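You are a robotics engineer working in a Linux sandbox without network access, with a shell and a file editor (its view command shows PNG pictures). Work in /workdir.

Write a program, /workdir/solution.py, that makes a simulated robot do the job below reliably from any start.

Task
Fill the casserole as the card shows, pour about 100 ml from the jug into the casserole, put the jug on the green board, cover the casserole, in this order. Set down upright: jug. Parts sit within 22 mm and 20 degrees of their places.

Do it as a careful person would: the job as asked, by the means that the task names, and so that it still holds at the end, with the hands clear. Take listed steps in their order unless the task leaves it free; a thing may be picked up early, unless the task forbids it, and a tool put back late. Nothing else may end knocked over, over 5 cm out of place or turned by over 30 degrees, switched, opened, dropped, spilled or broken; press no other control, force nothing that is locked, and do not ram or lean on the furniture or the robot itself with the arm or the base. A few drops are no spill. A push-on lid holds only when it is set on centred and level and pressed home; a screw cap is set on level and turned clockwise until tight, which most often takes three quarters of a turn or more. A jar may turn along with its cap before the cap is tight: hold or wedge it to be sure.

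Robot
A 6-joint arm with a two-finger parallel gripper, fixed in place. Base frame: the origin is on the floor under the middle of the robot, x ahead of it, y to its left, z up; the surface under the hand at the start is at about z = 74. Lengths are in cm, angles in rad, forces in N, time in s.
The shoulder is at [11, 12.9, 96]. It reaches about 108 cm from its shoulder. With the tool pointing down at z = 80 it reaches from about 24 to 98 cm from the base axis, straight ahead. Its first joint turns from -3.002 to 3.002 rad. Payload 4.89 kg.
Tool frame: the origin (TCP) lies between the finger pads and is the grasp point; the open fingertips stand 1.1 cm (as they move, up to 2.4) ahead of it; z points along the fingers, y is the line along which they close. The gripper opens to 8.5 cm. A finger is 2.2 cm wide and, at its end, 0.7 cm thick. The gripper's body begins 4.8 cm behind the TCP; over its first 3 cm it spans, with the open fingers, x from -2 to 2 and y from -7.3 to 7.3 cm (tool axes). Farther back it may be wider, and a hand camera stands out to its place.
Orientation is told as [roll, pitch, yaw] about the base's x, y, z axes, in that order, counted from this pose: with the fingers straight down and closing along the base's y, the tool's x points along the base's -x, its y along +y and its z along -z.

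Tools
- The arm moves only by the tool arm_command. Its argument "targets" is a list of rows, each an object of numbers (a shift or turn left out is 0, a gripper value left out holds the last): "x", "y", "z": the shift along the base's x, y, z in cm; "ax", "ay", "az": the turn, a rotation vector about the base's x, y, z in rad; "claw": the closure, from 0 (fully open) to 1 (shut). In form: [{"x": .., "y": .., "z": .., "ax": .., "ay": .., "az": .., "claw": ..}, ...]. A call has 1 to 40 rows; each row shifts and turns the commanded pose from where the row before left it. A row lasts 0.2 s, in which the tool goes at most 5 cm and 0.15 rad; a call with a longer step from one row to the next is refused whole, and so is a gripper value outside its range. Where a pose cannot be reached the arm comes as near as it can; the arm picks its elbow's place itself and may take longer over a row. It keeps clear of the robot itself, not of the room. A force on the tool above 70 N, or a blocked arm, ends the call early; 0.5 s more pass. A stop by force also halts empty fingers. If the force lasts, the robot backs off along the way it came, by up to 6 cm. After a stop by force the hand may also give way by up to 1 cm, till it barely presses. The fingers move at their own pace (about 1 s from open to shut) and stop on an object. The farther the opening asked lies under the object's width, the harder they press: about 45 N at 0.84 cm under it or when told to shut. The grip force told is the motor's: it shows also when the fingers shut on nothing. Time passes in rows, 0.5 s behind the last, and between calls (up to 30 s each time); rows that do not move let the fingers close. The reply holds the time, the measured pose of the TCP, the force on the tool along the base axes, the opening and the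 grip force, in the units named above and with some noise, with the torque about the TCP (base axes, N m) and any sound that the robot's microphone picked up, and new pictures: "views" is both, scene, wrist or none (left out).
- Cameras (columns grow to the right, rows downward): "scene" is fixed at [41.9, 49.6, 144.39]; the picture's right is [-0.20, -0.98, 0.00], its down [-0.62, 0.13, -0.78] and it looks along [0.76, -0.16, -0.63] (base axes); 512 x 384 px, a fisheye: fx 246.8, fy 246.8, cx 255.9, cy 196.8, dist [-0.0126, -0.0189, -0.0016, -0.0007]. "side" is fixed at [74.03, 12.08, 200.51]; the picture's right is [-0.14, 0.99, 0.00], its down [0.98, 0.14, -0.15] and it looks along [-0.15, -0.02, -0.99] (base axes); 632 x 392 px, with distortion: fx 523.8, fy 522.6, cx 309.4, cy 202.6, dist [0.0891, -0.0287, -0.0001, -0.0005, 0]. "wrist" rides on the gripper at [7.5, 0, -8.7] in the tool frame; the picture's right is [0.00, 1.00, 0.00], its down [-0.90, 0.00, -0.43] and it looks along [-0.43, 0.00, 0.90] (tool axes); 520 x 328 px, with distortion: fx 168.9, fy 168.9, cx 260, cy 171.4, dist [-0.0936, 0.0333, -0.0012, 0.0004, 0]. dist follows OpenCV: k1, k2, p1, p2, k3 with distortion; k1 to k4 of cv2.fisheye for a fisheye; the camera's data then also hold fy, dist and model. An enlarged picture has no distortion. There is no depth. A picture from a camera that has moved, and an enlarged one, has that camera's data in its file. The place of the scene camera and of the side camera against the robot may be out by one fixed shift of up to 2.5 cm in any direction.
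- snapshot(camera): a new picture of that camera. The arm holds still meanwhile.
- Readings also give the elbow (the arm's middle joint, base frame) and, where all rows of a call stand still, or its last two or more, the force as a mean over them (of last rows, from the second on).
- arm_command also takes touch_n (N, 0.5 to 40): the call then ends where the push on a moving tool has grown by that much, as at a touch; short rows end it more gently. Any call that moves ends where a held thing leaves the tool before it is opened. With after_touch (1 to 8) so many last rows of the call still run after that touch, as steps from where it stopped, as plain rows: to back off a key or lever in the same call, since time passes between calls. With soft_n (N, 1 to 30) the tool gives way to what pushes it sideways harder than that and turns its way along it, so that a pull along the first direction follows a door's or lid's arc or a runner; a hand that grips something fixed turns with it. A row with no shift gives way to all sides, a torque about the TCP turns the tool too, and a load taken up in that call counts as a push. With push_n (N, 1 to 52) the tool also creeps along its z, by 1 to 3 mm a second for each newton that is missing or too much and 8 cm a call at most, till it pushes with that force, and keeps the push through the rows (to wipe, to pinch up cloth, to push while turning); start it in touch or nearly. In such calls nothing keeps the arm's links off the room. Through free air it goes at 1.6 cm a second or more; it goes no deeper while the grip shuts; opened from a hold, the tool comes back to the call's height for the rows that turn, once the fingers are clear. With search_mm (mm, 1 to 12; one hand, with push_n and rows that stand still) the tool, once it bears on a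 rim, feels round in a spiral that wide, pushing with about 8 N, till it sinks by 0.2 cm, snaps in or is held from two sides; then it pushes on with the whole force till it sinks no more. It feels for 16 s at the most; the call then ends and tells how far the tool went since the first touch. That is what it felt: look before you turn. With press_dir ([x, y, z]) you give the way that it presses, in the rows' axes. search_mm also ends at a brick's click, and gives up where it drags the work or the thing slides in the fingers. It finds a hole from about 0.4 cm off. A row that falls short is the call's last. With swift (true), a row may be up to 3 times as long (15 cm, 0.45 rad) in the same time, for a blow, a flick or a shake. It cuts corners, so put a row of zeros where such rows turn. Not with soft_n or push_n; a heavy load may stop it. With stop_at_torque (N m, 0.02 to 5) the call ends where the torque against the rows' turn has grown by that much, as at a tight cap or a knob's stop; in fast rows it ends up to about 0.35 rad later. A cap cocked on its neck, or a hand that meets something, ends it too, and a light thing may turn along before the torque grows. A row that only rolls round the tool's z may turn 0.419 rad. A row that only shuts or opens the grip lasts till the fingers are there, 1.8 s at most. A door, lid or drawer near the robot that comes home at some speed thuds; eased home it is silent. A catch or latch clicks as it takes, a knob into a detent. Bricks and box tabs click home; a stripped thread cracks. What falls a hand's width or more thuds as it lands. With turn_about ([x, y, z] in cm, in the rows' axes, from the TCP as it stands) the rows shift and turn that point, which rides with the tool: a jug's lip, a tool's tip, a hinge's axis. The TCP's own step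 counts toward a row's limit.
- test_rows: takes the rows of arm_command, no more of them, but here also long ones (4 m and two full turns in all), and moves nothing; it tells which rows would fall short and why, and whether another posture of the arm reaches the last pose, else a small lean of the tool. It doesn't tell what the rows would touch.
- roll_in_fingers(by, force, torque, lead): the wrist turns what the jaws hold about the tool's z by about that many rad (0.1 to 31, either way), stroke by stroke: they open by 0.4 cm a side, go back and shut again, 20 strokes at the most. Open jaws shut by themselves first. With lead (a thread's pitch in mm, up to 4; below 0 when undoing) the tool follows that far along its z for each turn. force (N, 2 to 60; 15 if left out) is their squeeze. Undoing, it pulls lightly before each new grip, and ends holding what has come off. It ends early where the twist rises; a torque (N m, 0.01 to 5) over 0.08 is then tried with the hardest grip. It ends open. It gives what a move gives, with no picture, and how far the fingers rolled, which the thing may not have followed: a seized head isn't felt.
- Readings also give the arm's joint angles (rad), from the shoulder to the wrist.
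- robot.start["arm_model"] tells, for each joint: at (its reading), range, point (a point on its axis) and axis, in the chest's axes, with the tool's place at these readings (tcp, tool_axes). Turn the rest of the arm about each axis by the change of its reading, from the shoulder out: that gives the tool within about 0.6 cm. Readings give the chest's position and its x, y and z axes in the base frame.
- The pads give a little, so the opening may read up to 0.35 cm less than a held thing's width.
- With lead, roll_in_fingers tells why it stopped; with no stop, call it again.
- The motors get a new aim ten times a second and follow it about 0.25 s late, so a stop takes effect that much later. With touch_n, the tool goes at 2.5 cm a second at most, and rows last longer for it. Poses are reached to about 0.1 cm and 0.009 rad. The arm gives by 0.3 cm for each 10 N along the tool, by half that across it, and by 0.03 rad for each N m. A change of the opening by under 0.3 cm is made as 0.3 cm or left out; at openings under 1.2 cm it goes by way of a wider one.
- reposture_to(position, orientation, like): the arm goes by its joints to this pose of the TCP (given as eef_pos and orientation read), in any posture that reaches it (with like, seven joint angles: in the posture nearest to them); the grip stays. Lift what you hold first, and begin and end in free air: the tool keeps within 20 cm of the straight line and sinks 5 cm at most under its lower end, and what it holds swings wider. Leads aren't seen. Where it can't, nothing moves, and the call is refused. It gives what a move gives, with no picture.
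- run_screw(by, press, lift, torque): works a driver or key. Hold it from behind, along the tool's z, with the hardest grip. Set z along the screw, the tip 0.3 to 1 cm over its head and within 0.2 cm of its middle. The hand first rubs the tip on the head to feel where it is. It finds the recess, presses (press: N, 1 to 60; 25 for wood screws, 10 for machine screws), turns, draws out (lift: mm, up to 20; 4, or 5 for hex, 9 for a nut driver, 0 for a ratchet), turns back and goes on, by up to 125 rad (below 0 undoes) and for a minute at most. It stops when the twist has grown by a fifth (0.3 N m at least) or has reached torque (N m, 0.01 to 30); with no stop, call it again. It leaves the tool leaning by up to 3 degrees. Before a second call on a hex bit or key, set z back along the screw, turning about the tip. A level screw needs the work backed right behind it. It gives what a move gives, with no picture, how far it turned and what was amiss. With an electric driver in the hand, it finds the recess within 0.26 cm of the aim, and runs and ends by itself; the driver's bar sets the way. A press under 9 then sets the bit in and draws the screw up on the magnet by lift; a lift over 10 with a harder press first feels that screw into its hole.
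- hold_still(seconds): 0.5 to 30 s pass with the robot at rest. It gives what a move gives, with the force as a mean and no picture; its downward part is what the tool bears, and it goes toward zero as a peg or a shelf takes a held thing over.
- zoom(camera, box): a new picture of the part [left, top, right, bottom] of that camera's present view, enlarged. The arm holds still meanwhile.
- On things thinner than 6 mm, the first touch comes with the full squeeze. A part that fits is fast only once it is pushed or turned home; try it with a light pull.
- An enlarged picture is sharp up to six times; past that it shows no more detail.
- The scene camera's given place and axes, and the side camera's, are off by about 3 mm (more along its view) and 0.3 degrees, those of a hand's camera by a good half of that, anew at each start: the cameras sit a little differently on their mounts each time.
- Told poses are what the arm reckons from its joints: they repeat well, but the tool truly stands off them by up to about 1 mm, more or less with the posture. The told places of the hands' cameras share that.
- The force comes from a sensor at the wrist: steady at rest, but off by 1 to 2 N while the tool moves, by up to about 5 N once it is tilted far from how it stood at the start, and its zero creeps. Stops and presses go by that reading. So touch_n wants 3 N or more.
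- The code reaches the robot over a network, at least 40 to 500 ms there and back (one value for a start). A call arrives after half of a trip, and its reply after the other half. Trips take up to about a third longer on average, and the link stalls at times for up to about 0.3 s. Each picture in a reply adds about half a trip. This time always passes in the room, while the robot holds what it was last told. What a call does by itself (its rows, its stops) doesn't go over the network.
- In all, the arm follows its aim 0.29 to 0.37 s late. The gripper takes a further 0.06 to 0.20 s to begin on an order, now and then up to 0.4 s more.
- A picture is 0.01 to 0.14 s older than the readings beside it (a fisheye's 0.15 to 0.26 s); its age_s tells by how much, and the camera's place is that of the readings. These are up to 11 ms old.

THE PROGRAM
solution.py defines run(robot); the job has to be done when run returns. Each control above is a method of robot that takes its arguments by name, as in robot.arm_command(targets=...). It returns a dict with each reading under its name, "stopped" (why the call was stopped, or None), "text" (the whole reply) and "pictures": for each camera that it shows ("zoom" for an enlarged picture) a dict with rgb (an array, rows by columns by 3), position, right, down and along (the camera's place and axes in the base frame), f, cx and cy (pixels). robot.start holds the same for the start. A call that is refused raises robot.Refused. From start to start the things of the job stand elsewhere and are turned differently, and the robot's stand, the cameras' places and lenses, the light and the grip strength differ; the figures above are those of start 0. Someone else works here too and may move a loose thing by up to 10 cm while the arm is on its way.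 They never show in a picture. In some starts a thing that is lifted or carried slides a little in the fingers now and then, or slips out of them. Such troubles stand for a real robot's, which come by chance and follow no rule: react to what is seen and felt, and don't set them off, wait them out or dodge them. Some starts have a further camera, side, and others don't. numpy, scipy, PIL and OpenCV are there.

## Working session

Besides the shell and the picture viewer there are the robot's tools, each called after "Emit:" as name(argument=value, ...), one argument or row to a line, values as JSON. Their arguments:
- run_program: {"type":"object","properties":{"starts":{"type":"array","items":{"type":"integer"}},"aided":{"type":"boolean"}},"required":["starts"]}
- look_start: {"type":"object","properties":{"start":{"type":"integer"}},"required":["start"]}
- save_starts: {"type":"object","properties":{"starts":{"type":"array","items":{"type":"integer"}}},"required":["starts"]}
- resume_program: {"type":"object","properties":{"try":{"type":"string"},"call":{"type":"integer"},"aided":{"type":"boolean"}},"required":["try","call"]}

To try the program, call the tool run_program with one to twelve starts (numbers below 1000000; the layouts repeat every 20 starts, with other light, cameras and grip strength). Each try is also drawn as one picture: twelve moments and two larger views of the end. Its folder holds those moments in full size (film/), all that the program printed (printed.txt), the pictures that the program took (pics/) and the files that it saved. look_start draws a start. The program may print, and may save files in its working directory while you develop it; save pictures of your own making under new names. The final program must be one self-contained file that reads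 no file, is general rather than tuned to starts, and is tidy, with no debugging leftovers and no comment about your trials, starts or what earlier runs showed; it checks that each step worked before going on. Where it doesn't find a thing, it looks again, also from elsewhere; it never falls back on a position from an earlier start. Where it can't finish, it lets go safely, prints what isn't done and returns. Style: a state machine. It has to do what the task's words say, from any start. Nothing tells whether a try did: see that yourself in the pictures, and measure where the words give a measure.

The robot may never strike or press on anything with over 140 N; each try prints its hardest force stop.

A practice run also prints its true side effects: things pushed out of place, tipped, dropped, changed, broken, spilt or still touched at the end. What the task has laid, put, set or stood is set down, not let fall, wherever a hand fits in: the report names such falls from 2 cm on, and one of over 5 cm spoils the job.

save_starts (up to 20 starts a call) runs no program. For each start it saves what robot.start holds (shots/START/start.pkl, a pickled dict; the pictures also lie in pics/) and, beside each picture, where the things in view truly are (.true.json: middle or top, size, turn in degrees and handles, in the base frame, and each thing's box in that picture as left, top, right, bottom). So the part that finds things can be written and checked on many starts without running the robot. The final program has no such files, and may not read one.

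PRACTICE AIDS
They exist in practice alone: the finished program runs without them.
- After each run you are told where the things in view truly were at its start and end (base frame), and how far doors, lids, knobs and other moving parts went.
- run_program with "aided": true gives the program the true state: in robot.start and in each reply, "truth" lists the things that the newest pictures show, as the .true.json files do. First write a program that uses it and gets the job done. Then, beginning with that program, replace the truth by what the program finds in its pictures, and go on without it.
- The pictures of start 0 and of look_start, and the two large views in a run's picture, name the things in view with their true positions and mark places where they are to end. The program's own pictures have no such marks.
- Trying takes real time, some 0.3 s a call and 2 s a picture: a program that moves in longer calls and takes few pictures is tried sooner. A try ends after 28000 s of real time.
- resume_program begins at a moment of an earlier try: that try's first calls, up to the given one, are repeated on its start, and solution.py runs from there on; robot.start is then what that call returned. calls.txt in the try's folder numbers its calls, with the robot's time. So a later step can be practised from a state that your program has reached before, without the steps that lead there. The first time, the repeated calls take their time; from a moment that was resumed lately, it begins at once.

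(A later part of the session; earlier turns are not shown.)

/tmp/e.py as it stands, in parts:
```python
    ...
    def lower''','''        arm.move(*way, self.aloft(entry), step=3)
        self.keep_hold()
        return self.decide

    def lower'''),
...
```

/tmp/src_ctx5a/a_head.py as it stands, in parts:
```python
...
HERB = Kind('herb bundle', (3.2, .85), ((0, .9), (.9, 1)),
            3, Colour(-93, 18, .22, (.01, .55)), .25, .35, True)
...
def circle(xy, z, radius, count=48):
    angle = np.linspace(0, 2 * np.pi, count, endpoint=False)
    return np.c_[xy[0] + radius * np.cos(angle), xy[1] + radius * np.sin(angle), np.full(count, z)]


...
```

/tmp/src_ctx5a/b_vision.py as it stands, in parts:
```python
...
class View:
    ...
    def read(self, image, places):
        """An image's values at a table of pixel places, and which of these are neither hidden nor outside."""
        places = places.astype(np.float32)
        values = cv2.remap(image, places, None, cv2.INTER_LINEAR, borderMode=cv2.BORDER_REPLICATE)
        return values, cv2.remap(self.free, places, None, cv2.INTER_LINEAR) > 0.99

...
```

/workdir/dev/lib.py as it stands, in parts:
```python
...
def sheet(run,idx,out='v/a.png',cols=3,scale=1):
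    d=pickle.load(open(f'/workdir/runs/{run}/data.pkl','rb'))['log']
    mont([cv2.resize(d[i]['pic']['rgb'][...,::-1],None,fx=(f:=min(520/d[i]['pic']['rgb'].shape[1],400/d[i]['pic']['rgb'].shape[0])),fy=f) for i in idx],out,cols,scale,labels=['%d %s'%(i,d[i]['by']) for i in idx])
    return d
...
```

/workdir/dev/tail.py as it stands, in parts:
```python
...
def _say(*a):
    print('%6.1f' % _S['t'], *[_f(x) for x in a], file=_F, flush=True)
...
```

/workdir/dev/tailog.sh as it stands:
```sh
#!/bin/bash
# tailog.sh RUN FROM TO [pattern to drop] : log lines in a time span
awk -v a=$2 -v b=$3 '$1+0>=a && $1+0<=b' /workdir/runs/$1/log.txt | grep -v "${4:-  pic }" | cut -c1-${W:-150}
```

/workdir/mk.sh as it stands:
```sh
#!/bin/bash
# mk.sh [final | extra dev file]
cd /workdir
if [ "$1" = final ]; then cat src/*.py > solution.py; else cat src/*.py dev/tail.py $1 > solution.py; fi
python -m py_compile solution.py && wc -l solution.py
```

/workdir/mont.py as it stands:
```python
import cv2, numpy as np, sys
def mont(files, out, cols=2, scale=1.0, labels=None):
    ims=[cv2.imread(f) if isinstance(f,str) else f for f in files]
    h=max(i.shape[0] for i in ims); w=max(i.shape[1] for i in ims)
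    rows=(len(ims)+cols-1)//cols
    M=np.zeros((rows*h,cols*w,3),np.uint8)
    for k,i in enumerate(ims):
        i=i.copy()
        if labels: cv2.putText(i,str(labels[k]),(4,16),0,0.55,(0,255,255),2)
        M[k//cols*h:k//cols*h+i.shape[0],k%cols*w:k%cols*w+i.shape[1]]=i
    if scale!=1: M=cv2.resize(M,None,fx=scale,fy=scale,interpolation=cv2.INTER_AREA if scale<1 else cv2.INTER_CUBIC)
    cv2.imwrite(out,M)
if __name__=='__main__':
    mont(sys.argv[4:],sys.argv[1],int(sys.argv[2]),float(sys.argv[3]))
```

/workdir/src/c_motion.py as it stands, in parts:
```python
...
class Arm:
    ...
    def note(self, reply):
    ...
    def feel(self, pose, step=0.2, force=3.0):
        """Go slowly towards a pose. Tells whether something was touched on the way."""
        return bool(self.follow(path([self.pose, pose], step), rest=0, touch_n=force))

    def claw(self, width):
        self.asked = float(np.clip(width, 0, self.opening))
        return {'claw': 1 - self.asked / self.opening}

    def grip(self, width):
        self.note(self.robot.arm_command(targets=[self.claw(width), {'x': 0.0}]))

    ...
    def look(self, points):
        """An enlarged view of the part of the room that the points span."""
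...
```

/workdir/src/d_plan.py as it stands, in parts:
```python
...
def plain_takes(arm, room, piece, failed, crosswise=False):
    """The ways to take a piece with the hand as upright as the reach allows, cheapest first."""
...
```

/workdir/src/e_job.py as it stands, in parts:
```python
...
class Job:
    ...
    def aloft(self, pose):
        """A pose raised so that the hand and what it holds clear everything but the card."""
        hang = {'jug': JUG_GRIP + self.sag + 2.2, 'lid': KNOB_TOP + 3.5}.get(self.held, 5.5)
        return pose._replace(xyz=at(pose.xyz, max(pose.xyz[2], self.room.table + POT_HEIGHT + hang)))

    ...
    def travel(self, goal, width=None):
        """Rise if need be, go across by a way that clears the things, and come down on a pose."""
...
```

```bash
cd /workdir && W=130 dev/tailog.sh 043_start87 745 900 '  pic \|_pot\|find_board\|find_pieces\|_lid\|spot_' | head -90
```

```text
 746.5   # [ 61.54 -25.58  88.07] y-70 p0 r0 w3.48/3.50 0.0N [0.1 0.7 1.4] 
 751.7   # [ 61.57 -25.61  77.47] y-70 p-0 r-0 w3.48/3.50 0.0N [0.1 0.7 1.3] 
 753.7   # [ 61.57 -25.61  77.5 ] y-70 p-0 r-0 w1.72/1.35 14.2N [0.1 0.5 2. ] 
 755.7   # [ 61.54 -25.59  88.03] y-70 p-0 r-0 w1.72/1.35 14.4N [0.3 0.7 1.2] 
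 755.7 STATE decide
 755.7 STATE place_piece
 758.7   # [66.63 12.96 88.04] y-48 p-0 r-0 w1.72/1.35 13.9N [0.7 0.6 1. ] 
 761.8   # [66.66 12.85 83.04] y-47 p0 r0 w1.72/1.35 14.2N [0.3 0.6 1.4] 
 764.4   # [66.71 12.85 81.04] y-47 p0 r0 w1.72/1.35 14.1N [0.2 0.6 1. ] stopped in row 10: the force on the tool changed by as mu
 765.8   # [66.7  12.84 81.05] y-47 p0 r-0 w2.44/2.42 0.2N [0.3 0.2 0.9] 
 767.6   # [66.61 12.81 88.08] y-47 p0 r-0 w2.44/2.42 0.1N [0.  0.6 1.4] 
 767.6 STATE check_piece
 767.6 STATE decide
 767.6 STATE inspect_filling
 772.0   # [69.9  15.05 95.2 ] y53 p-9 r0 w8.53/8.53 0.2N [0.5 0.3 1.7] 
 778.8   # [ 61.15 -29.01 106.87] y-28 p-3 r-0 w8.53/8.53 0.0N [-0.1  0.6  1.1] 
 778.8 STATE decide
 778.8 STATE take_jug
 783.1   # [ 60.64  29.34 115.24] y28 p0 r0 w8.53/8.53 0.1N [0.4 0.9 1.4] 
 783.1      fit_wine -> [49.16 35.28] z74.07 yNone q1.00
 783.1 STATE decide
 783.1 STATE take_jug
 786.9   # [53.49 38.87 90.96] y39 p-12 r-0 w8.53/8.53 0.0N [0.6 0.5 1.4] 
 786.9      fit_jug -> [49.69 34.41] z74.07 y225 q1.00
 786.9      fit_jug -> [49.69 34.36] z74.07 y225 q1.00
 790.0   # [45.16 29.78 88.11] y45 p45 r-0 w8.53/8.53 0.0N [-0.1  0.7  0.1] 
 791.2   # [45.19 29.87 86.05] y45 p45 r0 w8.53/8.53 0.2N [-0.6  0.8  0.3] 
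 791.2      fit_wine -> [49.79 34.53] z74.07 yNone q0.79
 791.2      wine_level -> [74.19, 120.21]
 793.7   # [46.71 31.39 83.9 ] y45 p45 r-0 w8.53/8.53 0.0N [-0.7  0.9  0.1] 
 793.7      fit_wine -> [49.73 34.53] z74.07 yNone q0.82
 793.7      wine_level -> [74.19, 96.46]
 796.0   # [48.15 32.86 81.76] y45 p45 r-0 w8.53/8.53 0.1N [-0.4  0.9  0.2] 
 796.0      fit_wine -> [49.79 34.59] z74.07 yNone q0.96
 796.0      wine_level -> [74.19, 106.85]
 798.4   # [49.71 34.29 79.71] y45 p45 r0 w8.53/8.53 0.1N [-0.5  0.6  0.8] 
 798.4      fit_wine -> [49.88 34.66] z74.07 yNone q1.00
 798.4      wine_level -> [74.23, 117.24]
 800.7   # [49.71 34.29 79.67] y45 p45 r0 w5.28/4.30 42.6N [0.2 0.5 1.3] 
 803.1   # [49.71 34.4  90.36] y45 p45 r-0 w4.24/4.30 0.0N [-0.3  1.   0.2] stopped in row 9: the held thing left the tool; the co
 803.1 DISTURBED the arm was stopped (stopped in row 9: the held thing left the tool; the commanded pose is now the measured one)
 803.1 STATE recover
 804.5   # [49.71 34.39 90.36] y45 p45 r-0 w5.04/5.04 0.0N [-0.4  1.   0.3] 
 805.8   # [49.71 34.39 90.36] y45 p45 r-0 w5.04/5.04 0.1N [-0.5  1.   0.4] 
 805.8 STATE decide
 805.8 STATE take_jug
 808.8   # [55.23 35.39 90.95] y9 p-12 r-0 w8.53/8.53 0.1N [0.6 0.8 1.7] 
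 808.8      fit_jug -> [50.74 35.93] z74.07 y228 q0.00
 808.8      fit_jug -> [50.74 35.93] z74.07 y228 q0.00
 811.5   # [ 60.71  29.36 115.22] y28 p-0 r0 w8.53/8.53 0.0N [0.  1.4 0.8] 
 811.5      fit_wine -> [50.33 36.96] z74.07 yNone q0.99
 811.5 STATE decide
 811.5 STATE take_jug
 814.8   # [54.62 40.56 90.89] y40 p-11 r-0 w8.53/8.53 0.1N [0.9 0.6 1.8] 
 814.8      fit_jug -> [50.77 35.87] z74.07 y227 q0.00
 814.8      fit_jug -> [50.77 35.87] z74.07 y227 q0.00
 817.7   # [ 60.63  29.35 115.26] y28 p-0 r0 w8.53/8.53 0.1N [0.3 1.  1. ] 
 817.7      fit_wine -> [50.34 37.  ] z74.07 yNone q1.00
 817.7 STATE decide
 817.7 STATE take_jug
 821.1   # [52.4  42.22 90.88] y69 p-11 r0 w8.53/8.53 0.0N [0.9 0.5 1.8] 
 821.1      fit_jug -> [50.75 35.87] z74.07 y227 q1.00
 821.1      fit_jug -> [50.75 35.87] z74.07 y227 q1.00
 824.3   # [46.4  31.19 88.11] y47 p45 r-0 w8.53/8.53 0.0N [-0.3  1.4  0.3] 
 825.5   # [46.39 31.2  86.05] y47 p45 r-0 w8.53/8.53 0.1N [-0.1  1.1  0.8] 
 825.5      fit_wine -> [50.84 35.98] z74.07 yNone q0.81
 825.5      wine_level -> [74.19, 110.56]
 827.9   # [47.9  32.74 83.84] y47 p45 r-0 w8.53/8.53 0.0N [-0.3  0.8  0.5] 
 827.9      fit_wine -> [50.84 35.98] z74.07 yNone q0.65
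 827.9      wine_level -> [74.19, 83.85]
 830.2   # [49.28 34.35 81.79] y47 p45 r0 w8.53/8.53 0.1N [-0.3  0.9  0.4] 
 830.2      fit_wine -> [50.9 36.1] z74.07 yNone q0.90
 830.2      wine_level -> [74.19, 94.24]
 832.5   # [50.74 35.81 79.72] y47 p45 r-0 w8.53/8.53 0.0N [0.  1.2 0.6] 
 832.5      fit_wine -> [51.03 36.25] z74.07 yNone q1.00
 832.5      wine_level -> [74.19, 107.59]
 834.6   # [50.72 35.81 79.71] y47 p45 r-0 w5.33/4.30 43.0N [-0.4  1.1  1.1] 
 837.2   # [50.76 35.87 90.42] y47 p45 r0 w5.33/4.30 43.2N [ 0.1  0.6 -2. ] 
 837.2 STATE decide
 837.2 STATE gauge_wine
 843.0   # [ 70.25   2.92 101.56] y92 p45 r0 w5.33/4.30 43.4N [-0.3  1.1 -1.4] 
 843.0      wine_level -> [96.03, 108.34]
 843.0 STATE pour
 847.7   # [69.61 16.76 86.8 ] y92 p45 r0 w5.33/4.30 42.9N [ 0.   0.5 -1. ] 
 856.5   # [69.71 15.18 85.89] y93 p-23 r0 w5.33/4.30 42.6N [1.3 1.8 0.2] 
 862.3   # [69.68 15.81 86.09] y93 p-42 r0 w5.33/4.30 42.6N [2.  0.5 0.1] 
 867.9   # [69.62 16.69 86.87] y93 p45 r0 w5.33/4.30 43.0N [-0.3  0.8 -0.1] 
 867.9 STATE gauge_wine
 872.4   # [ 70.14   4.92 101.55] y93 p45 r0 w5.33/4.30 42.5N [ 0.2  1.1 -0.3] 
 872.4      wine_level -> [96.01, 5.94]
```

```bash
cd /workdir && head -5 runs/043_start88/calls.txt | cut -c1-300; cat runs/043_start88/printed.txt; grep -c . runs/043_start88/calls.txt; grep -i "crack\|snap\|sound\|click\|thud" runs/043_start88/*.txt | head; grep -l "broken" runs/*/*.txt | head; grep "  # " runs/043_start88/log.txt | awk '{s=$0; sub(/.*N \[/,"",s); gsub(/\]/," ",s); split(s,f," "); if (f[1]^2+f[2]^2+f[3]^2>6) print substr($0,1,130)}' | head -40
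```

```text
1 1.1 s arm_command
2 1.1 s snapshot
3 1.4 s zoom
4 4.9 s arm_command
5 5.0 s zoom
Done: filled, 97 ml poured, the jug on the board, the lid on.
304
runs/043_start88/calls.txt:2 1.1 s snapshot
runs/043_start88/calls.txt:7 6.8 s snapshot
runs/043_start88/calls.txt:9 9.3 s snapshot
runs/043_start88/calls.txt:17 27.5 s snapshot
runs/043_start88/calls.txt:28 52.0 s snapshot
runs/043_start88/calls.txt:42 79.2 s snapshot
runs/043_start88/calls.txt:56 109.7 s snapshot
runs/043_start88/calls.txt:69 139.0 s snapshot
runs/043_start88/calls.txt:82 168.8 s snapshot
runs/043_start88/calls.txt:95 197.9 s snapshot
  74.4   # [ 21.15 -54.03  78.12] y-14 p-0 r0 w4.71/4.40 17.1N [-0.1  0.6  4.3] 
 526.0   # [ 67.39 -16.17  88.19] y-130 p45 r0 w8.51/8.51 0.1N [-2.8  0.3  0.4] 
 527.0   # [ 67.37 -16.03  85.93] y-130 p45 r-0 w8.51/8.51 0.1N [-2.5  0.6  1.6] 
 529.1   # [ 66.07 -17.71  83.97] y-130 p45 r0 w8.51/8.51 0.0N [-2.7  0.9  0.8] 
 531.3   # [ 64.63 -19.45  81.83] y-130 p45 r-0 w8.51/8.51 0.1N [-2.7  0.5  0.8] 
 533.4   # [ 63.36 -20.91  79.63] y-130 p45 r0 w8.51/8.51 0.1N [-2.6  0.2  1.4] 
 535.4   # [ 63.29 -20.97  79.63] y-130 p45 r0 w5.29/4.30 35.2N [-2.3  0.6  2.1] 
 537.9   # [ 63.3  -20.99  90.33] y-130 p45 r-0 w5.29/4.30 35.1N [-2.4  0.6 -1.7] 
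 542.0   # [ 71.1  -42.39 101.63] y-137 p45 r-0 w5.29/4.30 35.8N [-2.6  0.7 -2. ] 
 546.3   # [ 61.01 -51.72  86.68] y-137 p45 r0 w5.29/4.30 35.7N [-2.   0.6 -1.6] 
 560.6   # [ 61.82 -50.95  85.76] y-137 p-36 r0 w5.29/4.30 35.1N [ 1.4 -0.1 -2.2] 
 565.8   # [ 61.09 -51.75  86.7 ] y-137 p45 r0 w5.29/4.30 34.9N [-2.4  0.9 -0.5] 
 569.9   # [ 69.55 -43.74 101.6 ] y-137 p45 r0 w5.29/4.30 35.2N [-2.6  0.6 -0.9] 
 583.7   # [ 23.37 -68.19  81.03] y-135 p45 r0 w5.29/4.30 34.6N [-2.7  1.1  1.3] stopped in row 10: the force on the tool changed 
 585.4   # [ 23.37 -68.19  81.03] y-135 p45 r0 w8.51/8.51 0.0N [-2.8  0.9  1.4] 
 587.3   # [ 27.84 -63.66  87.39] y-135 p45 r0 w8.51/8.51 0.0N [-2.4  0.5  1. ] 
 606.9   # [ 97.4  -25.13  91.68] y-15 p16 r-0 w3.96/2.80 37.4N [-0.5  0.  -6.4] 
 612.6   # [ 62.07 -50.37  97.18] y-42 p16 r0 w3.96/2.80 37.4N [-0.4 -0.2 -5.9] 
 615.3   # [ 62.05 -50.41  90.61] y-42 p16 r-0 w3.96/2.80 37.3N [-0.9 -0.2 -5.4] 
 619.2   # [ 62.1  -50.38  88.  ] y-42 p16 r0 w3.96/2.80 37.7N [-0.9 -0.3 -4.4] stopped in row 17: the force on the tool changed b
```

View /workdir/runs/043_start88/film.png

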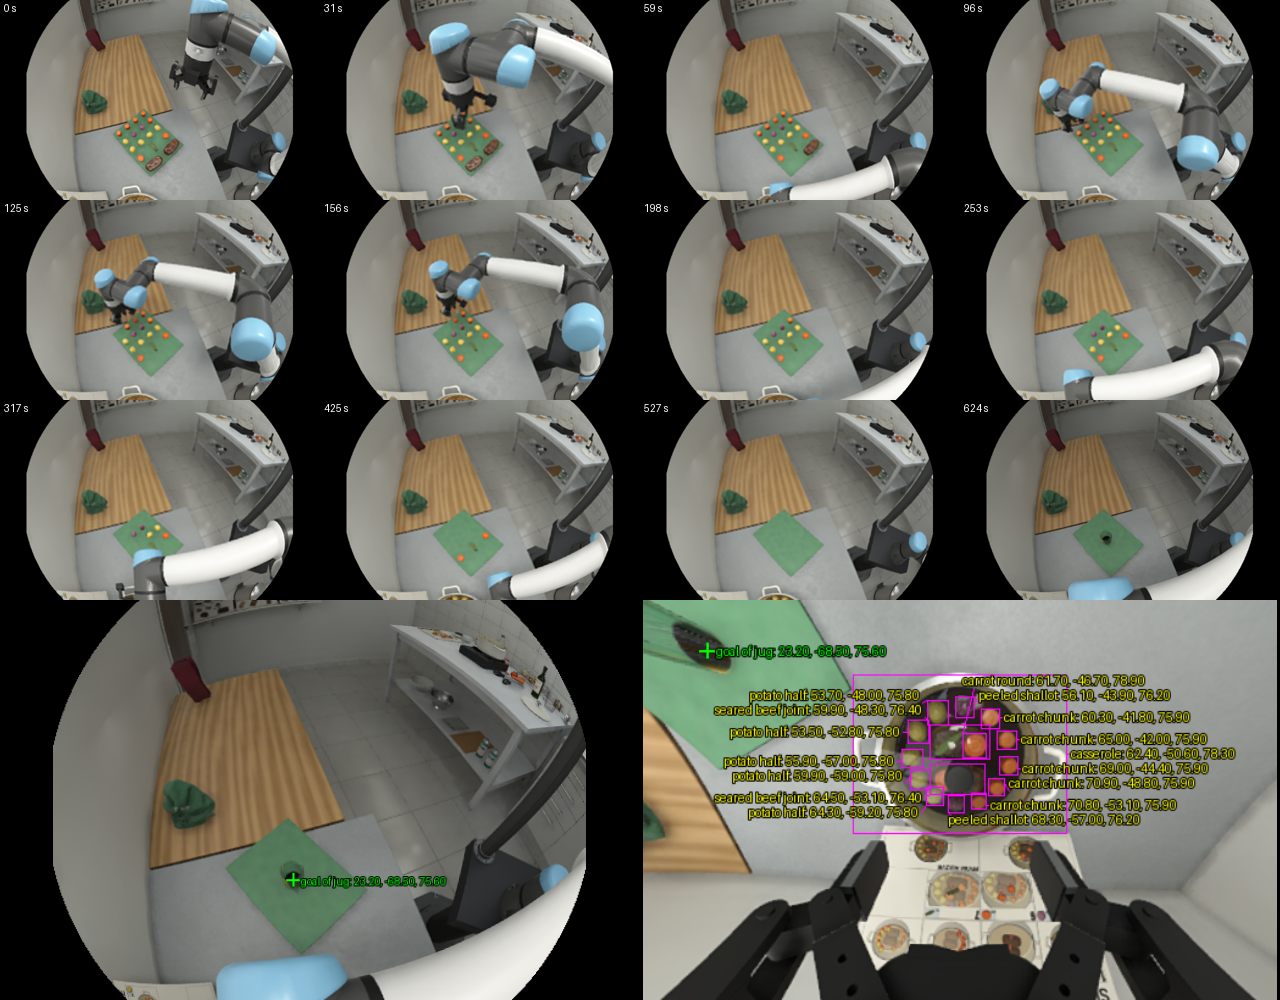

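```bash
cd /workdir && cat dev/lib.py | head -60; for f in runs/0[2-4]*/log.txt; do r=$(grep -m1 -o "w[0-9.]*/1.35 [0-9.]*N \[[^]]*\]" $f); j=$(grep -m1 -o "w5[0-9.]*/4.30 [0-9.]*N" $f); b=$(grep -m1 -o "w[0-9.]*/4.40 [0-9.]*N" $f); [ -n "$r" ] && echo "${f:5:11} $r | $b | $j"; done | sort -k2 | cut -c1-100
```

```text
import sys,pickle,json,glob,time; sys.path[:0]=['/workdir']
from mont import mont
exec(''.join(open(f).read() for f in sorted(glob.glob('/workdir/src/*.py'))))
np.set_printoptions(precision=2,suppress=True,linewidth=200)
def load(f):
    c=json.load(open(f[:-4]+'.json')); c['rgb']=cv2.imread(f)[...,::-1].copy()
    for k in ('position','right','down','along'): c[k]=np.array(c[k])
    return c
AX=np.array([[0,1,0],[-.9026,0,-.4304],[-.4304,0,.9026]]).T
def mkview(p,grey,w=8.5):
    R=np.array([p['right'],p['down'],p['along']]).T@AX.T
    return View(p,grey,p['position']-R@[7.5,0,-8.8],R,w)
def tablegrey(p,xy):
    v=mkview(p,[1,1,1]); pl=Plan(v,xy,74,24,0.5); m=pl.seen&(pl.apart(xy)>19)&(pl.apart((0,0))<np.hypot(*xy))
    return np.median(pl.draw(p['rgb'])[m],0)+4.
def over(v,bodies,im=None,s=1):
    if im is None:
        im=v.camera['rgb'][...,::-1].copy(); im[v.free==0]//=2; im[v.free==0,0]=120
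    for b in bodies:
        h=cv2.convexHull(np.round(pixels(v.camera,b)*16).astype(np.int32)); cv2.polylines(im,[h],True,(0,0,255),1,cv2.LINE_AA,4)
    return im
KN={'seared beef joint':BEEF,'carrot chunk':CHUNK,'potato half':POTATO,'peeled shallot':SHALLOT,'carrot round':ROUND}
def views(run):
    d=pickle.load(open(f'/workdir/runs/{run}/data.pkl','rb'))
    return d,[View(e['pic'],e['grey'],e['xyz'],e['axes'],e['width']) for e in d['log']]
def sheet(run,idx,out='v/a.png',cols=3,scale=1):
    d=pickle.load(open(f'/workdir/runs/{run}/data.pkl','rb'))['log']
    mont([cv2.resize(d[i]['pic']['rgb'][...,::-1],None,fx=(f:=min(520/d[i]['pic']['rgb'].shape[1],400/d[i]['pic']['rgb'].shape[0])),fy=f) for i in idx],out,cols,scale,labels=['%d %s'%(i,d[i]['by']) for i in idx])
    return d
class FakeRobot:
    def __init__(s,n): s.start=pickle.load(open(f'/workdir/shots/{n%20}/start.pkl','rb'))
def mkroom(run):
    d=pickle.load(open(f'/workdir/runs/{run}/data.pkl','rb')); r=Room(); r.table=d['table']
    for k,v in d['room'].items(): setattr(r,k,Spot(*v) if v else None)
    return Arm(FakeRobot(int(run.split('start')[-1]))),r
032_start73 w1.40/1.35 0.0N [ 0.3 -0.2 -0.3] | w4.75/4.40 13.6N | w5.28/4.30 25.7N
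043_start88 w1.61/1.35 9.1N [-0.3 -0.3  0. ] | w4.71/4.40 17.5N | w5.29/4.30 35.2N
032_start72 w1.63/1.35 16.5N [ 0.6 -0.2  0.1] | w4.71/4.40 17.6N | w5.29/4.30 36.8N
028_start52 w1.64/1.35 16.1N [-1.2 -0.1  0.7] | w4.72/4.40 19.0N | w5.32/4.30 35.4N
024_start42 w1.66/1.35 15.0N [-0.5 -0.7 -0.1] | w4.75/4.40 20.3N | w5.29/4.30 36.6N
040_start63 w1.67/1.35 13.8N [ 0.2 -0.7  0.3] |  | 
034_start68 w1.68/1.35 13.9N [0.4 0.1 0. ] | w4.76/4.40 13.0N | 
042_start72 w1.68/1.35 16.8N [ 0.7 -0.7  0.3] | w4.71/4.40 17.7N | 
024_start46 w1.71/1.35 12.7N [ 0.4 -0.4  0.2] | w4.77/4.40 16.2N | w5.31/4.30 24.7N
039_start70 w1.71/1.35 13.8N [-1.8 -1.3  1.5] | w4.76/4.40 13.7N | 
032_start69 w1.71/1.35 14.2N [-0.7  0.2  1.3] | w4.77/4.40 13.0N | w5.31/4.30 39.9N
039_start64 w1.72/1.35 13.4N [ 0.3 -1.2 -0.2] | w4.76/4.40 12.6N | 
032_start64 w1.72/1.35 13.5N [-0.4  0.   3.2] | w4.76/4.40 13.3N | w5.28/4.30 33.3N
028_start50 w1.72/1.35 13.6N [0.4 0.3 0.3] | w4.76/4.40 14.2N | w5.28/4.30 27.4N
043_start87 w1.72/1.35 14.2N [0.1 0.5 2. ] | w4.76/4.40 16.0N | w5.28/4.30 42.6N
042_start79 w1.72/1.35 15.2N [ 0.6 -1.   0.4] | w4.72/4.40 15.8N | 
033_start65 w1.73/1.35 13.5N [1.  0.8 0.2] | w4.73/4.40 16.5N | 
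039_start65 w1.73/1.35 14.4N [ 0.7  1.3 -0.5] | w4.73/4.40 16.4N | 
032_start65 w1.73/1.35 14.5N [ 0.7 -0.1  1.2] | w4.73/4.40 15.7N | w5.28/4.30 38.2N
024_start47 w1.73/1.35 15.2N [-0.4 -0.4  0.5] | w4.75/4.40 13.3N | w5.33/4.30 40.5N
040_start71 w1.73/1.35 15.9N [0.  0.3 0.3] |  | 
032_start77 w1.73/1.35 16.5N [0.2 0.  0.9] | w4.71/4.40 15.3N | w5.28/4.30 31.4N
024_start48 w1.75/1.35 12.9N [ 0.5 -0.1  1.2] | w4.75/4.40 13.0N | w5.28/4.30 27.4N
035_start70 w1.75/1.35 13.0N [-1.2  0.   1.5] | w4.76/4.40 13.5N | 
039_start67 w1.76/1.35 12.3N [ 0.6 -0.2  0.6] | w4.77/4.40 12.7N | 
040_start66 w1.76/1.35 13.3N [ 0.2 -0.5 -0.7] |  | 
034_start67 w1.76/1.35 13.5N [0.4 0.2 0.8] | w4.77/4.40 12.9N | 
043_start85 w1.76/1.35 13.8N [ 0.2 -0.2  1. ] | w4.75/4.40 12.9N | w5.28/4.30 32.8N
043_start89 w1.76/1.35 13.8N [0.6 0.1 0.5] | w4.77/4.40 12.7N | w5.31/4.30 32.0N
042_start66 w1.76/1.35 13.9N [0.7 0.6 1. ] | w4.76/4.40 12.5N | 
024_start41 w1.76/1.35 14.3N [ 0.1 -0.4  0.5] | w4.75/4.40 13.9N | w5.33/4.30 25.8N
043_start81 w1.76/1.35 14.8N [-0.5  0.7  1.4] | w4.72/4.40 16.2N | w5.28/4.30 42.1N
032_start79 w1.76/1.35 15.8N [ 0.5 -1.1  0.2] | w4.72/4.40 17.5N | w5.28/4.30 30.4N
024_start40 w1.76/1.35 17.5N [-0.2  0.4  0.1] | w4.72/4.40 17.0N | w5.28/4.30 35.1N
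032_start74 w1.77/1.35 12.0N [-0.1  0.5  0.4] | w4.76/4.40 12.4N | w5.33/4.30 30.7N
043_start82 w1.77/1.35 15.9N [ 1.   0.1 -0.3] | w4.76/4.40 15.7N | w5.31/4.30 42.2N
043_start83 w1.78/1.35 12.8N [ 0.4 -0.9  1. ] | w4.77/4.40 13.0N | w5.29/4.30 32.0N
032_start78 w1.78/1.35 13.8N [ 0.4 -0.5  0.1] | w4.76/4.40 13.0N | w5.28/4.30 26.9N
040_start78 w1.78/1.35 15.3N [ 0.2 -0.3  0.2] |  | 
036_start78 w1.78/1.35 15.3N [ 0.5 -0.4  0.6] | w4.76/4.40 13.0N | 
043_start80 w1.79/1.35 10.8N [-0.6  0.3  0.7] | w4.80/4.40 10.8N | w5.30/4.30 18.9N
026_start32 w1.79/1.35 10.9N [ 0.4 -0.9  0.4] | w4.79/4.40 11.0N | 
023_start30 w1.79/1.35 11.3N [ 0.4 -0.3  1.2] | w4.80/4.40 9.9N | 
025_start32 w1.79/1.35 11.4N [-0.2 -0.5  2.9] | w4.79/4.40 11.0N | 
035_start74 w1.79/1.35 12.2N [-0.7  0.6  0.8] | w4.81/4.40 11.5N | 
034_start62 w1.79/1.35 12.7N [-0.8  0.   0.8] | w4.79/4.40 13.2N | 
038_start62 w1.79/1.35 13.0N [-0.9 -1.   0.4] | w4.79/4.40 11.7N | 
034_start60 w1.80/1.35 10.8N [ 0.4 -0.1  0.9] | w4.81/4.40 9.2N | 
020_start23 w1.80/1.35 10.9N [0.3 0.3 1.2] | w4.79/4.40 10.2N | w5.29/4.30 23.7N
025_start33 w1.80/1.35 11.4N [-1.4  0.7 -0.3] | w4.80/4.40 9.5N | 
043_start84 w1.80/1.35 11.4N [0.  0.1 0. ] | w4.80/4.40 9.6N | w5.28/4.30 26.1N
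042_start61 w1.80/1.35 12.2N [-0.6  0.3  0.5] | w4.80/4.40 10.2N | 
026_start33 w1.80/1.35 12.6N [-1.4  0.7 -0.2] | w4.80/4.40 9.6N | 
035_start61 w1.80/1.35 12.7N [-1.   0.2  0.6] | w4.80/4.40 10.0N | 
028_start55 w1.80/1.35 12.8N [-0.3  0.  -0.2] | w4.81/4.40 10.1N | w5.31/4.30 26.0N
026_start26 w1.80/1.35 13.3N [ 0.1 -0.4  0.5] | w4.79/4.40 11.0N | 
025_start31 w1.80/1.35 14.2N [ 0.4 -0.3  0.6] | w4.76/4.40 12.4N | 
040_start73 w1.80/1.35 14.3N [-0.3  0.2 -0.5] |  | 
041_start73 w1.80/1.35 14.5N [0.7 0.3 0.5] | w4.75/4.40 13.7N | 
023_start29 w1.81/1.35 11.3N [ 0.6 -0.2 -0.6] | w4.81/4.40 10.5N | 
038_start76 w1.81/1.35 11.3N [0.7 0.6 2. ] | w4.81/4.40 10.0N | 
035_start76 w1.81/1.35 11.9N [1.1 0.  1.5] | w4.81/4.40 10.7N | 
026_start29 w1.81/1.35 12.0N [0.3 0.7 0.2] | w4.81/4.40 10.3N | 
040_start60 w1.84/1.35 10.3N [-0.3 -0.5  0.8] |  | 
043_start86 w1.84/1.35 10.5N [-0.5 -0.1  0.7] | w4.81/4.40 10.3N | w5.32/4.30 20.7N
041_start60 w1.84/1.35 10.9N [ 2.4 -1.5 -0.1] | w4.81/4.40 9.4N | 
```

```bash
cd /workdir && cat > dev/x_bay.py <<'EOF'
def DEV(job):
    arm, room = job.arm, job.room
    def choose_piece():
        herb = next(p for p in room.loose if p.kind is HERB)
        move = plain_takes(arm, room, herb, [])[0]
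        job.travel(job.aloft(move.take), move.gape)
        arm.feel(move.take, step=0.5, force=4)
        first = True
        for asked in (1.75, 1.65, 1.55, 1.45, 1.35, 1.35, 1.35, 1.25, 1.15, 1.05, 0.9, 0.7, 1.35, 1.55):
            r = arm.robot.arm_command(targets=[arm.claw(asked), {'x': 0.0}]); arm.note(r)
            if first: _say(list(r), r['text']); first = False
            _say(r['text'])
            extra = [l for l in r['text'].split('\n') if any(w in l.lower() for w in ('sound', 'hear', 'crack', 'micro'))]
            print('%.2f>%.2f %.1fN' % (asked, arm.width, arm.squeeze), *extra, end='; ')
            arm.grip(3.5)
        arm.move(job.aloft(arm.pose))
    job.choose_piece = choose_piece
EOF
./mk.sh dev/x_bay.py
```

```text
2025 solution.py
```

Emit:
run_program(
  starts=[88,86],
  aided=true,
)

```text
start 88: the program ran to its end; ended at 88 s after 50 calls; force stops 0; side effects: cs bay broken; picture: runs/044_start88/film.png
truly, at the start (base frame, cm): casserole middle [62.4, -50.6, 78.3], turned -137.0 degrees; seared beef joint middle [21.1, -53.9, 76.7], turned -15.0 degrees; seared beef joint middle [33.5, -57.9, 76.7], turned -20.0 degrees; carrot chunk middle [10.0, -78.4, 76.2], turned 39.0 degrees; carrot chunk middle [16.1, -80.4, 76.2], turned -14.0 degrees; carrot chunk middle [22.2, -82.3, 76.2], turned 125.0 degrees; carrot chunk middle [28.3, -84.3, 76.2], turned 35.0 degrees; carrot chunk middle [11.9, -72.4, 76.2], turned 28.0 degrees; potato half middle [13.8, -66.4, 76.0], turned 73.0 degrees; potato half middle [19.9, -68.4, 76.0], turned 164.0 degrees; potato half middle [26.0, -70.3, 76.0], turned 98.0 degrees; potato half middle [32.1, -72.3, 76.0], turned 18.0 degrees; potato half middle [30.2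, -78.3, 76.0], turned 89.0 degrees; peeled shallot middle [18.0, -74.4, 76.4], turned -11.0 degrees; peeled shallot middle [24.1, -76.3, 76.4], turned 69.0 degrees; carrot round middle [15.9, -60.0, 75.4], turned 96.0 degrees
truly, at the end (base frame, cm): casserole middle [62.4, -50.6, 78.3], turned -137.0 degrees; seared beef joint middle [21.1, -53.9, 76.7], turned -15.0 degrees; seared beef joint middle [33.5, -57.9, 76.7], turned -20.0 degrees; carrot chunk middle [10.0, -78.4, 76.2], turned 39.0 degrees; carrot chunk middle [16.1, -80.4, 76.2], turned -14.0 degrees; carrot chunk middle [22.2, -82.3, 76.2], turned 125.0 degrees; carrot chunk middle [28.3, -84.3, 76.2], turned 35.0 degrees; carrot chunk middle [11.9, -72.4, 76.2], turned 28.0 degrees; potato half middle [13.8, -66.4, 76.0], turned 73.0 degrees; potato half middle [19.9, -68.4, 76.0], turned 164.0 degrees; potato half middle [26.0, -70.3, 76.0], turned 98.0 degrees; potato half middle [32.1, -72.3, 76.0], turned 18.0 degrees; potato half middle [30.2, -78.3, 76.0], turned 89.0 degrees; peeled shallot middle [18.0, -74.4, 76.4], turned -11.0 degrees; peeled shallot middle [24.1, -76.3, 76.4], turned 69.0 degrees; carrot round middle [15.9, -60.0, 75.4], turned 96.0 degrees
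1.75>2.28 1.1N; 1.65>1.63 0.1N; 1.55>1.52 0.0N; 1.45>1.47 1.3N; 1.35>1.31 0.2N; 1.35>1.36 0.1N; 1.35>1.36 0.1N; 1.25>1.31 1.9N; 1.15>1.29 7.1N; 1.05>1.24 8.5N; 0.90>1.24 15.0N; 0.70>1.20 22.0N; 1.35>1.40 0.1N; 1.55>1.47 0.1N;

start 86: the program ran to its end; ended at 94 s after 50 calls; force stops 0; side effects: none; picture: runs/044_start86/film.png
truly, at the start (base frame, cm): casserole middle [70.2, 15.5, 78.3], turned -89.0 degrees; seared beef joint middle [60.3, -38.6, 76.7], turned 175.0 degrees; seared beef joint middle [47.4, -36.9, 76.7], turned 170.0 degrees; carrot chunk middle [66.9, -12.6, 76.2], turned -131.0 degrees; carrot chunk middle [60.6, -11.7, 76.2], turned 176.0 degrees; carrot chunk middle [54.3, -10.9, 76.2], turned -45.0 degrees; carrot chunk middle [47.9, -10.0, 76.2], turned -135.0 degrees; carrot chunk middle [66.1, -18.8, 76.2], turned -142.0 degrees; potato half middle [65.2, -25.1, 76.0], turned -97.0 degrees; potato half middle [58.9, -24.2, 76.0], turned -6.0 degrees; potato half middle [52.5, -23.3, 76.0], turned -72.0 degrees; potato half middle [46.2, -22.5, 76.0], turned -152.0 degrees; potato half middle [47.1, -16.2, 76.0], turned -81.0 degrees; peeled shallot middle [59.7, -18.0, 76.4], turned 179.0 degrees; peeled shallot middle [53.4, -17.1, 76.4], turned -101.0 degrees; carrot round middle [64.3, -31.7, 75.4], turned -74.0 degrees
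truly, at the end (base frame, cm): casserole middle [70.2, 15.5, 78.3], turned -89.0 degrees; seared beef joint middle [60.3, -38.6, 76.7], turned 175.0 degrees; seared beef joint middle [47.4, -36.9, 76.7], turned 170.0 degrees; carrot chunk middle [66.9, -12.6, 76.2], turned -131.0 degrees; carrot chunk middle [60.6, -11.7, 76.2], turned 176.0 degrees; carrot chunk middle [54.3, -10.9, 76.2], turned -45.0 degrees; carrot chunk middle [47.9, -10.0, 76.2], turned -135.0 degrees; carrot chunk middle [66.1, -18.8, 76.2], turned -142.0 degrees; potato half middle [65.2, -25.1, 76.0], turned -97.0 degrees; potato half middle [58.9, -24.2, 76.0], turned -6.0 degrees; potato half middle [52.5, -23.3, 76.0], turned -72.0 degrees; potato half middle [46.2, -22.5, 76.0], turned -152.0 degrees; potato half middle [47.1, -16.2, 76.0], turned -81.0 degrees; peeled shallot middle [59.7, -18.0, 76.4], turned 179.0 degrees; peeled shallot middle [53.4, -17.1, 76.4], turned -101.0 degrees; carrot round middle [64.3, -31.7, 75.4], turned -74.0 degrees
1.75>1.89 3.2N; 1.65>1.89 4.9N; 1.55>1.84 6.4N; 1.45>1.84 8.8N; 1.35>1.81 11.5N; 1.35>1.81 11.2N; 1.35>1.81 10.7N; 1.25>1.81 11.2N; 1.15>1.76 11.7N; 1.05>1.67 16.5N; 0.90>1.67 15.6N; 0.70>1.59 18.1N; 1.35>1.67 7.0N; 1.55>1.73 3.1N;
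```

```bash
cd /workdir && W=400 dev/tailog.sh 044_start88 38 62 '  xx ' | cut -c1-330 | tail -60; python - <<'EOF'
exec(open('dev/lib.py').read())
d=sheet('043_start88',[59,60,62,63],cols=2)
EOF
```

```text
  40.2   # [ 24.9  -63.15  77.56] y-110 p-0 r0 w3.47/3.50 0.1N [0.6 0.3 0.1] 
  42.4   # [ 24.89 -63.16  77.58] y-110 p-0 r0 w2.28/1.75 1.1N [0.5 0.5 0.3] stopped in row 2: the held thing left the tool; the commanded pose is now the measured one
  42.4 [stopped, text, t, eef_pos, orientation, ft_force, mean force, moment, grip_width, gripper_force, joint angles, elbow, joints allow a turn about the tool's z of, chest position, chest axes, stopped in row 2, truth, pictures] t: 42.4
  42.4 t: 42.4
  43.9   # [ 24.89 -63.16  77.58] y-110 p-0 r0 w3.52/3.50 0.1N [0.4 0.2 0.3] 
  45.4   # [ 24.9  -63.16  77.58] y-110 p-0 r0 w1.63/1.65 0.1N [0.3 0.5 0.3] 
  45.4 t: 45.4
  46.9   # [ 24.89 -63.16  77.58] y-110 p-0 r0 w3.52/3.50 0.1N [0.4 0.4 0.3] 
  48.4   # [ 24.89 -63.16  77.59] y-110 p-0 r0 w1.52/1.55 0.0N [0.3 0.3 0.1] 
  48.4 t: 48.4
  49.8   # [ 24.9  -63.16  77.59] y-110 p-0 r0 w3.52/3.50 0.2N [0.2 0.3 0.1] 
  51.3   # [ 24.9  -63.16  77.59] y-110 p-0 r0 w1.47/1.45 1.3N [0.2 0.4 0.4] 
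  51.3 t: 51.3
  53.2   # [ 24.89 -63.17  77.59] y-110 p-0 r0 w3.47/3.50 0.0N [0.4 0.4 0.3] 
  55.1   # [ 24.9  -63.17  77.6 ] y-110 p-0 r0 w1.31/1.35 0.2N [0.4 0.2 0.3] stopped in row 2: the held thing left the tool; the commanded pose is now the measured one
  55.1 t: 55.1
  56.6   # [ 24.89 -63.17  77.59] y-110 p-0 r0 w3.52/3.50 0.0N [0.5 0.4 0.1] 
  58.1   # [ 24.9  -63.17  77.59] y-110 p-0 r0 w1.36/1.35 0.1N [0.2 0.6 0. ] 
  58.1 t: 58.1
  59.6   # [ 24.9  -63.17  77.59] y-110 p-0 r0 w3.52/3.50 0.1N [0.2 0.3 0.3] 
  61.1   # [ 24.9  -63.17  77.6 ] y-110 p-0 r0 w1.36/1.35 0.1N [0.5 0.2 0.1] 
  61.1 t: 61.1
```

View /workdir/v/a.png

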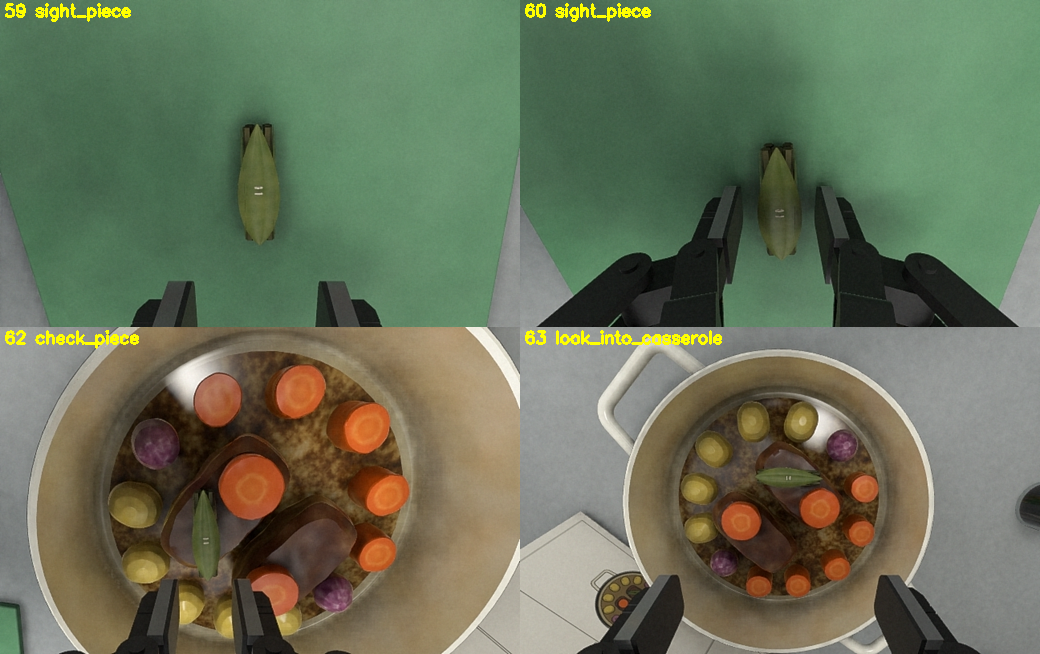

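```bash
cd /workdir && cat > dev/x_bay.py <<'EOF'
def DEV(job):
    arm, room = job.arm, job.room
    def choose_piece():
        herb = next(p for p in room.loose if p.kind is HERB)
        move = plain_takes(arm, room, herb, [])[0]
        job.travel(job.aloft(move.take), move.gape)
        arm.feel(move.take, step=0.5, force=4)
        for seq in ((2.9, 2.55, 2.2, 1.88), (2.7, 2.35, 2.02, 1.7), (2.5, 2.2, 1.88, 1.56), (2.2, 1.6), (2.05, 1.7, 1.38), (1.75,), (1.55,), (1.35,), (2.2, 1.88, 1.56)):
            for asked in seq:
                r = arm.robot.arm_command(targets=[arm.claw(asked), {'x': 0.0}]); s = arm.note(r)
                print('%.2f>%.2f %.1f%s' % (asked, arm.width, arm.squeeze, '!' * bool(s)), end='; ')
            arm.look(circle(herb.xy, herb.z, 5))
            print('|', end=' ')
            arm.grip(3.5)
        arm.move(job.aloft(arm.pose))
    job.choose_piece = choose_piece
EOF
./mk.sh dev/x_bay.py
```

```text
2024 solution.py
```

Emit:
run_program(
  starts=[88,72],
  aided=true,
)

```text
start 88: the program ran to its end; ended at 87 s after 63 calls; force stops 0; side effects: cs bay broken; picture: runs/045_start88/film.png
truly, at the start (base frame, cm): casserole middle [62.4, -50.6, 78.3], turned -137.0 degrees; seared beef joint middle [21.1, -53.9, 76.7], turned -15.0 degrees; seared beef joint middle [33.5, -57.9, 76.7], turned -20.0 degrees; carrot chunk middle [10.0, -78.4, 76.2], turned 39.0 degrees; carrot chunk middle [16.1, -80.4, 76.2], turned -14.0 degrees; carrot chunk middle [22.2, -82.3, 76.2], turned 125.0 degrees; carrot chunk middle [28.3, -84.3, 76.2], turned 35.0 degrees; carrot chunk middle [11.9, -72.4, 76.2], turned 28.0 degrees; potato half middle [13.8, -66.4, 76.0], turned 73.0 degrees; potato half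 middle [19.9, -68.4, 76.0], turned 164.0 degrees; potato half middle [26.0, -70.3, 76.0], turned 98.0 degrees; potato half middle [32.1, -72.3, 76.0], turned 18.0 degrees; potato half middle [30.2, -78.3, 76.0], turned 89.0 degrees; peeled shallot middle [18.0, -74.4, 76.4], turned -11.0 degrees; peeled shallot middle [24.1, -76.3, 76.4], turned 69.0 degrees; carrot round middle [15.9, -60.0, 75.4], turned 96.0 degrees
truly, at the end (base frame, cm): casserole middle [62.4, -50.6, 78.3], turned -137.0 degrees; seared beef joint middle [21.1, -53.9, 76.7], turned -15.0 degrees; seared beef joint middle [33.5, -57.9, 76.7], turned -20.0 degrees; carrot chunk middle [10.0, -78.4, 76.2], turned 39.0 degrees; carrot chunk middle [16.1, -80.4, 76.2], turned -14.0 degrees; carrot chunk middle [22.2, -82.3, 76.2], turned 125.0 degrees; carrot chunk middle [28.3, -84.3, 76.2], turned 35.0 degrees; carrot chunk middle [11.9, -72.4, 76.2], turned 28.0 degrees; potato half middle [13.8, -66.4, 76.0], turned 73.0 degrees; potato half middle [19.9, -68.4, 76.0], turned 164.0 degrees; potato half middle [26.0, -70.3, 76.0], turned 98.0 degrees; potato half middle [32.1, -72.3, 76.0], turned 18.0 degrees; potato half middle [30.2, -78.3, 76.0], turned 89.0 degrees; peeled shallot middle [18.0, -74.4, 76.4], turned -11.0 degrees; peeled shallot middle [24.1, -76.3, 76.4], turned 69.0 degrees; carrot round middle [15.9, -60.0, 75.4], turned 96.0 degrees
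2.90>2.88 0.1; 2.55>2.55 0.0; 2.20>2.16 0.0; 1.88>1.91 0.4; | 2.70>2.71 0.1; 2.35>2.32 0.0; 2.02>2.00 0.1; 1.70>1.84 7.5; | 2.50>2.48 0.1; 2.20>2.21 0.1; 1.88>1.91 1.2; 1.56>1.77 8.7; | 2.20>2.21 0.0; 1.60>1.77 4.9; | 2.05>2.05 0.1; 1.70>1.96 1.0!; 1.38>2.07 1.0!; | 1.75>1.73 0.1; | 1.55>1.52 0.0; | 1.35>1.31 0.4; | 2.20>2.21 0.0; 1.88>1.91 0.0; 1.56>1.52 0.0; |

start 72: the program ran to its end; ended at 101 s after 63 calls; force stops 0; side effects: cs bay broken; picture: runs/045_start72/film.png
truly, at the start (base frame, cm): casserole middle [70.5, -42.7, 78.3], turned -138.0 degrees; seared beef joint middle [47.8, -53.7, 76.7], turned -47.0 degrees; seared beef joint middle [56.2, -63.6, 76.7], turned -52.0 degrees; carrot chunk middle [25.5, -68.6, 76.2], turned 7.0 degrees; carrot chunk middle [29.6, -73.5, 76.2], turned -46.0 degrees; carrot chunk middle [33.7, -78.4, 76.2], turned 94.0 degrees; carrot chunk middle [37.9, -83.3, 76.2], turned 3.0 degrees; carrot chunk middle [30.3, -64.5, 76.2], turned -4.0 degrees; potato half middle [35.1, -60.5, 76.0], turned 42.0 degrees; potato half middle [39.2, -65.3, 76.0], turned 132.0 degrees; potato half middle [43.4, -70.2, 76.0], turned 66.0 degrees; potato half middle [47.5, -75.1, 76.0], turned -14.0 degrees; potato half middle [42.7, -79.2, 76.0], turned 57.0 degrees; peeled shallot middle [34.4, -69.4, 76.4], turned -43.0 degrees; peeled shallot middle [38.5, -74.3, 76.4], turned 38.0 degrees; carrot round middle [40.2, -56.1, 75.4], turned 64.0 degrees
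truly, at the end (base frame, cm): casserole middle [70.5, -42.7, 78.3], turned -138.0 degrees; seared beef joint middle [47.8, -53.7, 76.7], turned -47.0 degrees; seared beef joint middle [56.2, -63.6, 76.7], turned -52.0 degrees; carrot chunk middle [25.5, -68.6, 76.2], turned 7.0 degrees; carrot chunk middle [29.6, -73.5, 76.2], turned -46.0 degrees; carrot chunk middle [33.7, -78.4, 76.2], turned 94.0 degrees; carrot chunk middle [37.9, -83.3, 76.2], turned 3.0 degrees; carrot chunk middle [30.3, -64.5, 76.2], turned -4.0 degrees; potato half middle [35.1, -60.5, 76.0], turned 42.0 degrees; potato half middle [39.2, -65.3, 76.0], turned 132.0 degrees; potato half middle [43.4, -70.2, 76.0], turned 66.0 degrees; potato half middle [47.5, -75.1, 76.0], turned -14.0 degrees; potato half middle [42.7, -79.2, 76.0], turned 57.0 degrees; peeled shallot middle [34.4, -69.4, 76.4], turned -43.0 degrees; peeled shallot middle [38.5, -74.3, 76.4], turned 38.0 degrees; carrot round middle [40.2, -56.1, 75.4], turned 64.0 degrees
2.90>2.88 0.1; 2.55>2.55 0.0; 2.20>2.16 0.0; 1.88>1.91 1.2; | 2.70>2.71 0.1; 2.35>2.32 0.1; 2.02>2.00 0.1; 1.70>1.84 7.9; | 2.50>2.48 0.2; 2.20>2.21 0.0; 1.88>1.91 1.4; 1.56>1.77 11.8; | 2.20>2.21 0.0; 1.60>1.79 9.6; | 2.05>2.05 0.1; 1.70>1.47 38.7!; 1.38>1.45 2.1; | 1.75>1.73 0.0; | 1.55>1.52 0.1; | 1.35>1.40 3.1; | 2.20>2.21 0.1; 1.88>1.89 0.1; 1.56>1.61 0.2; |
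```

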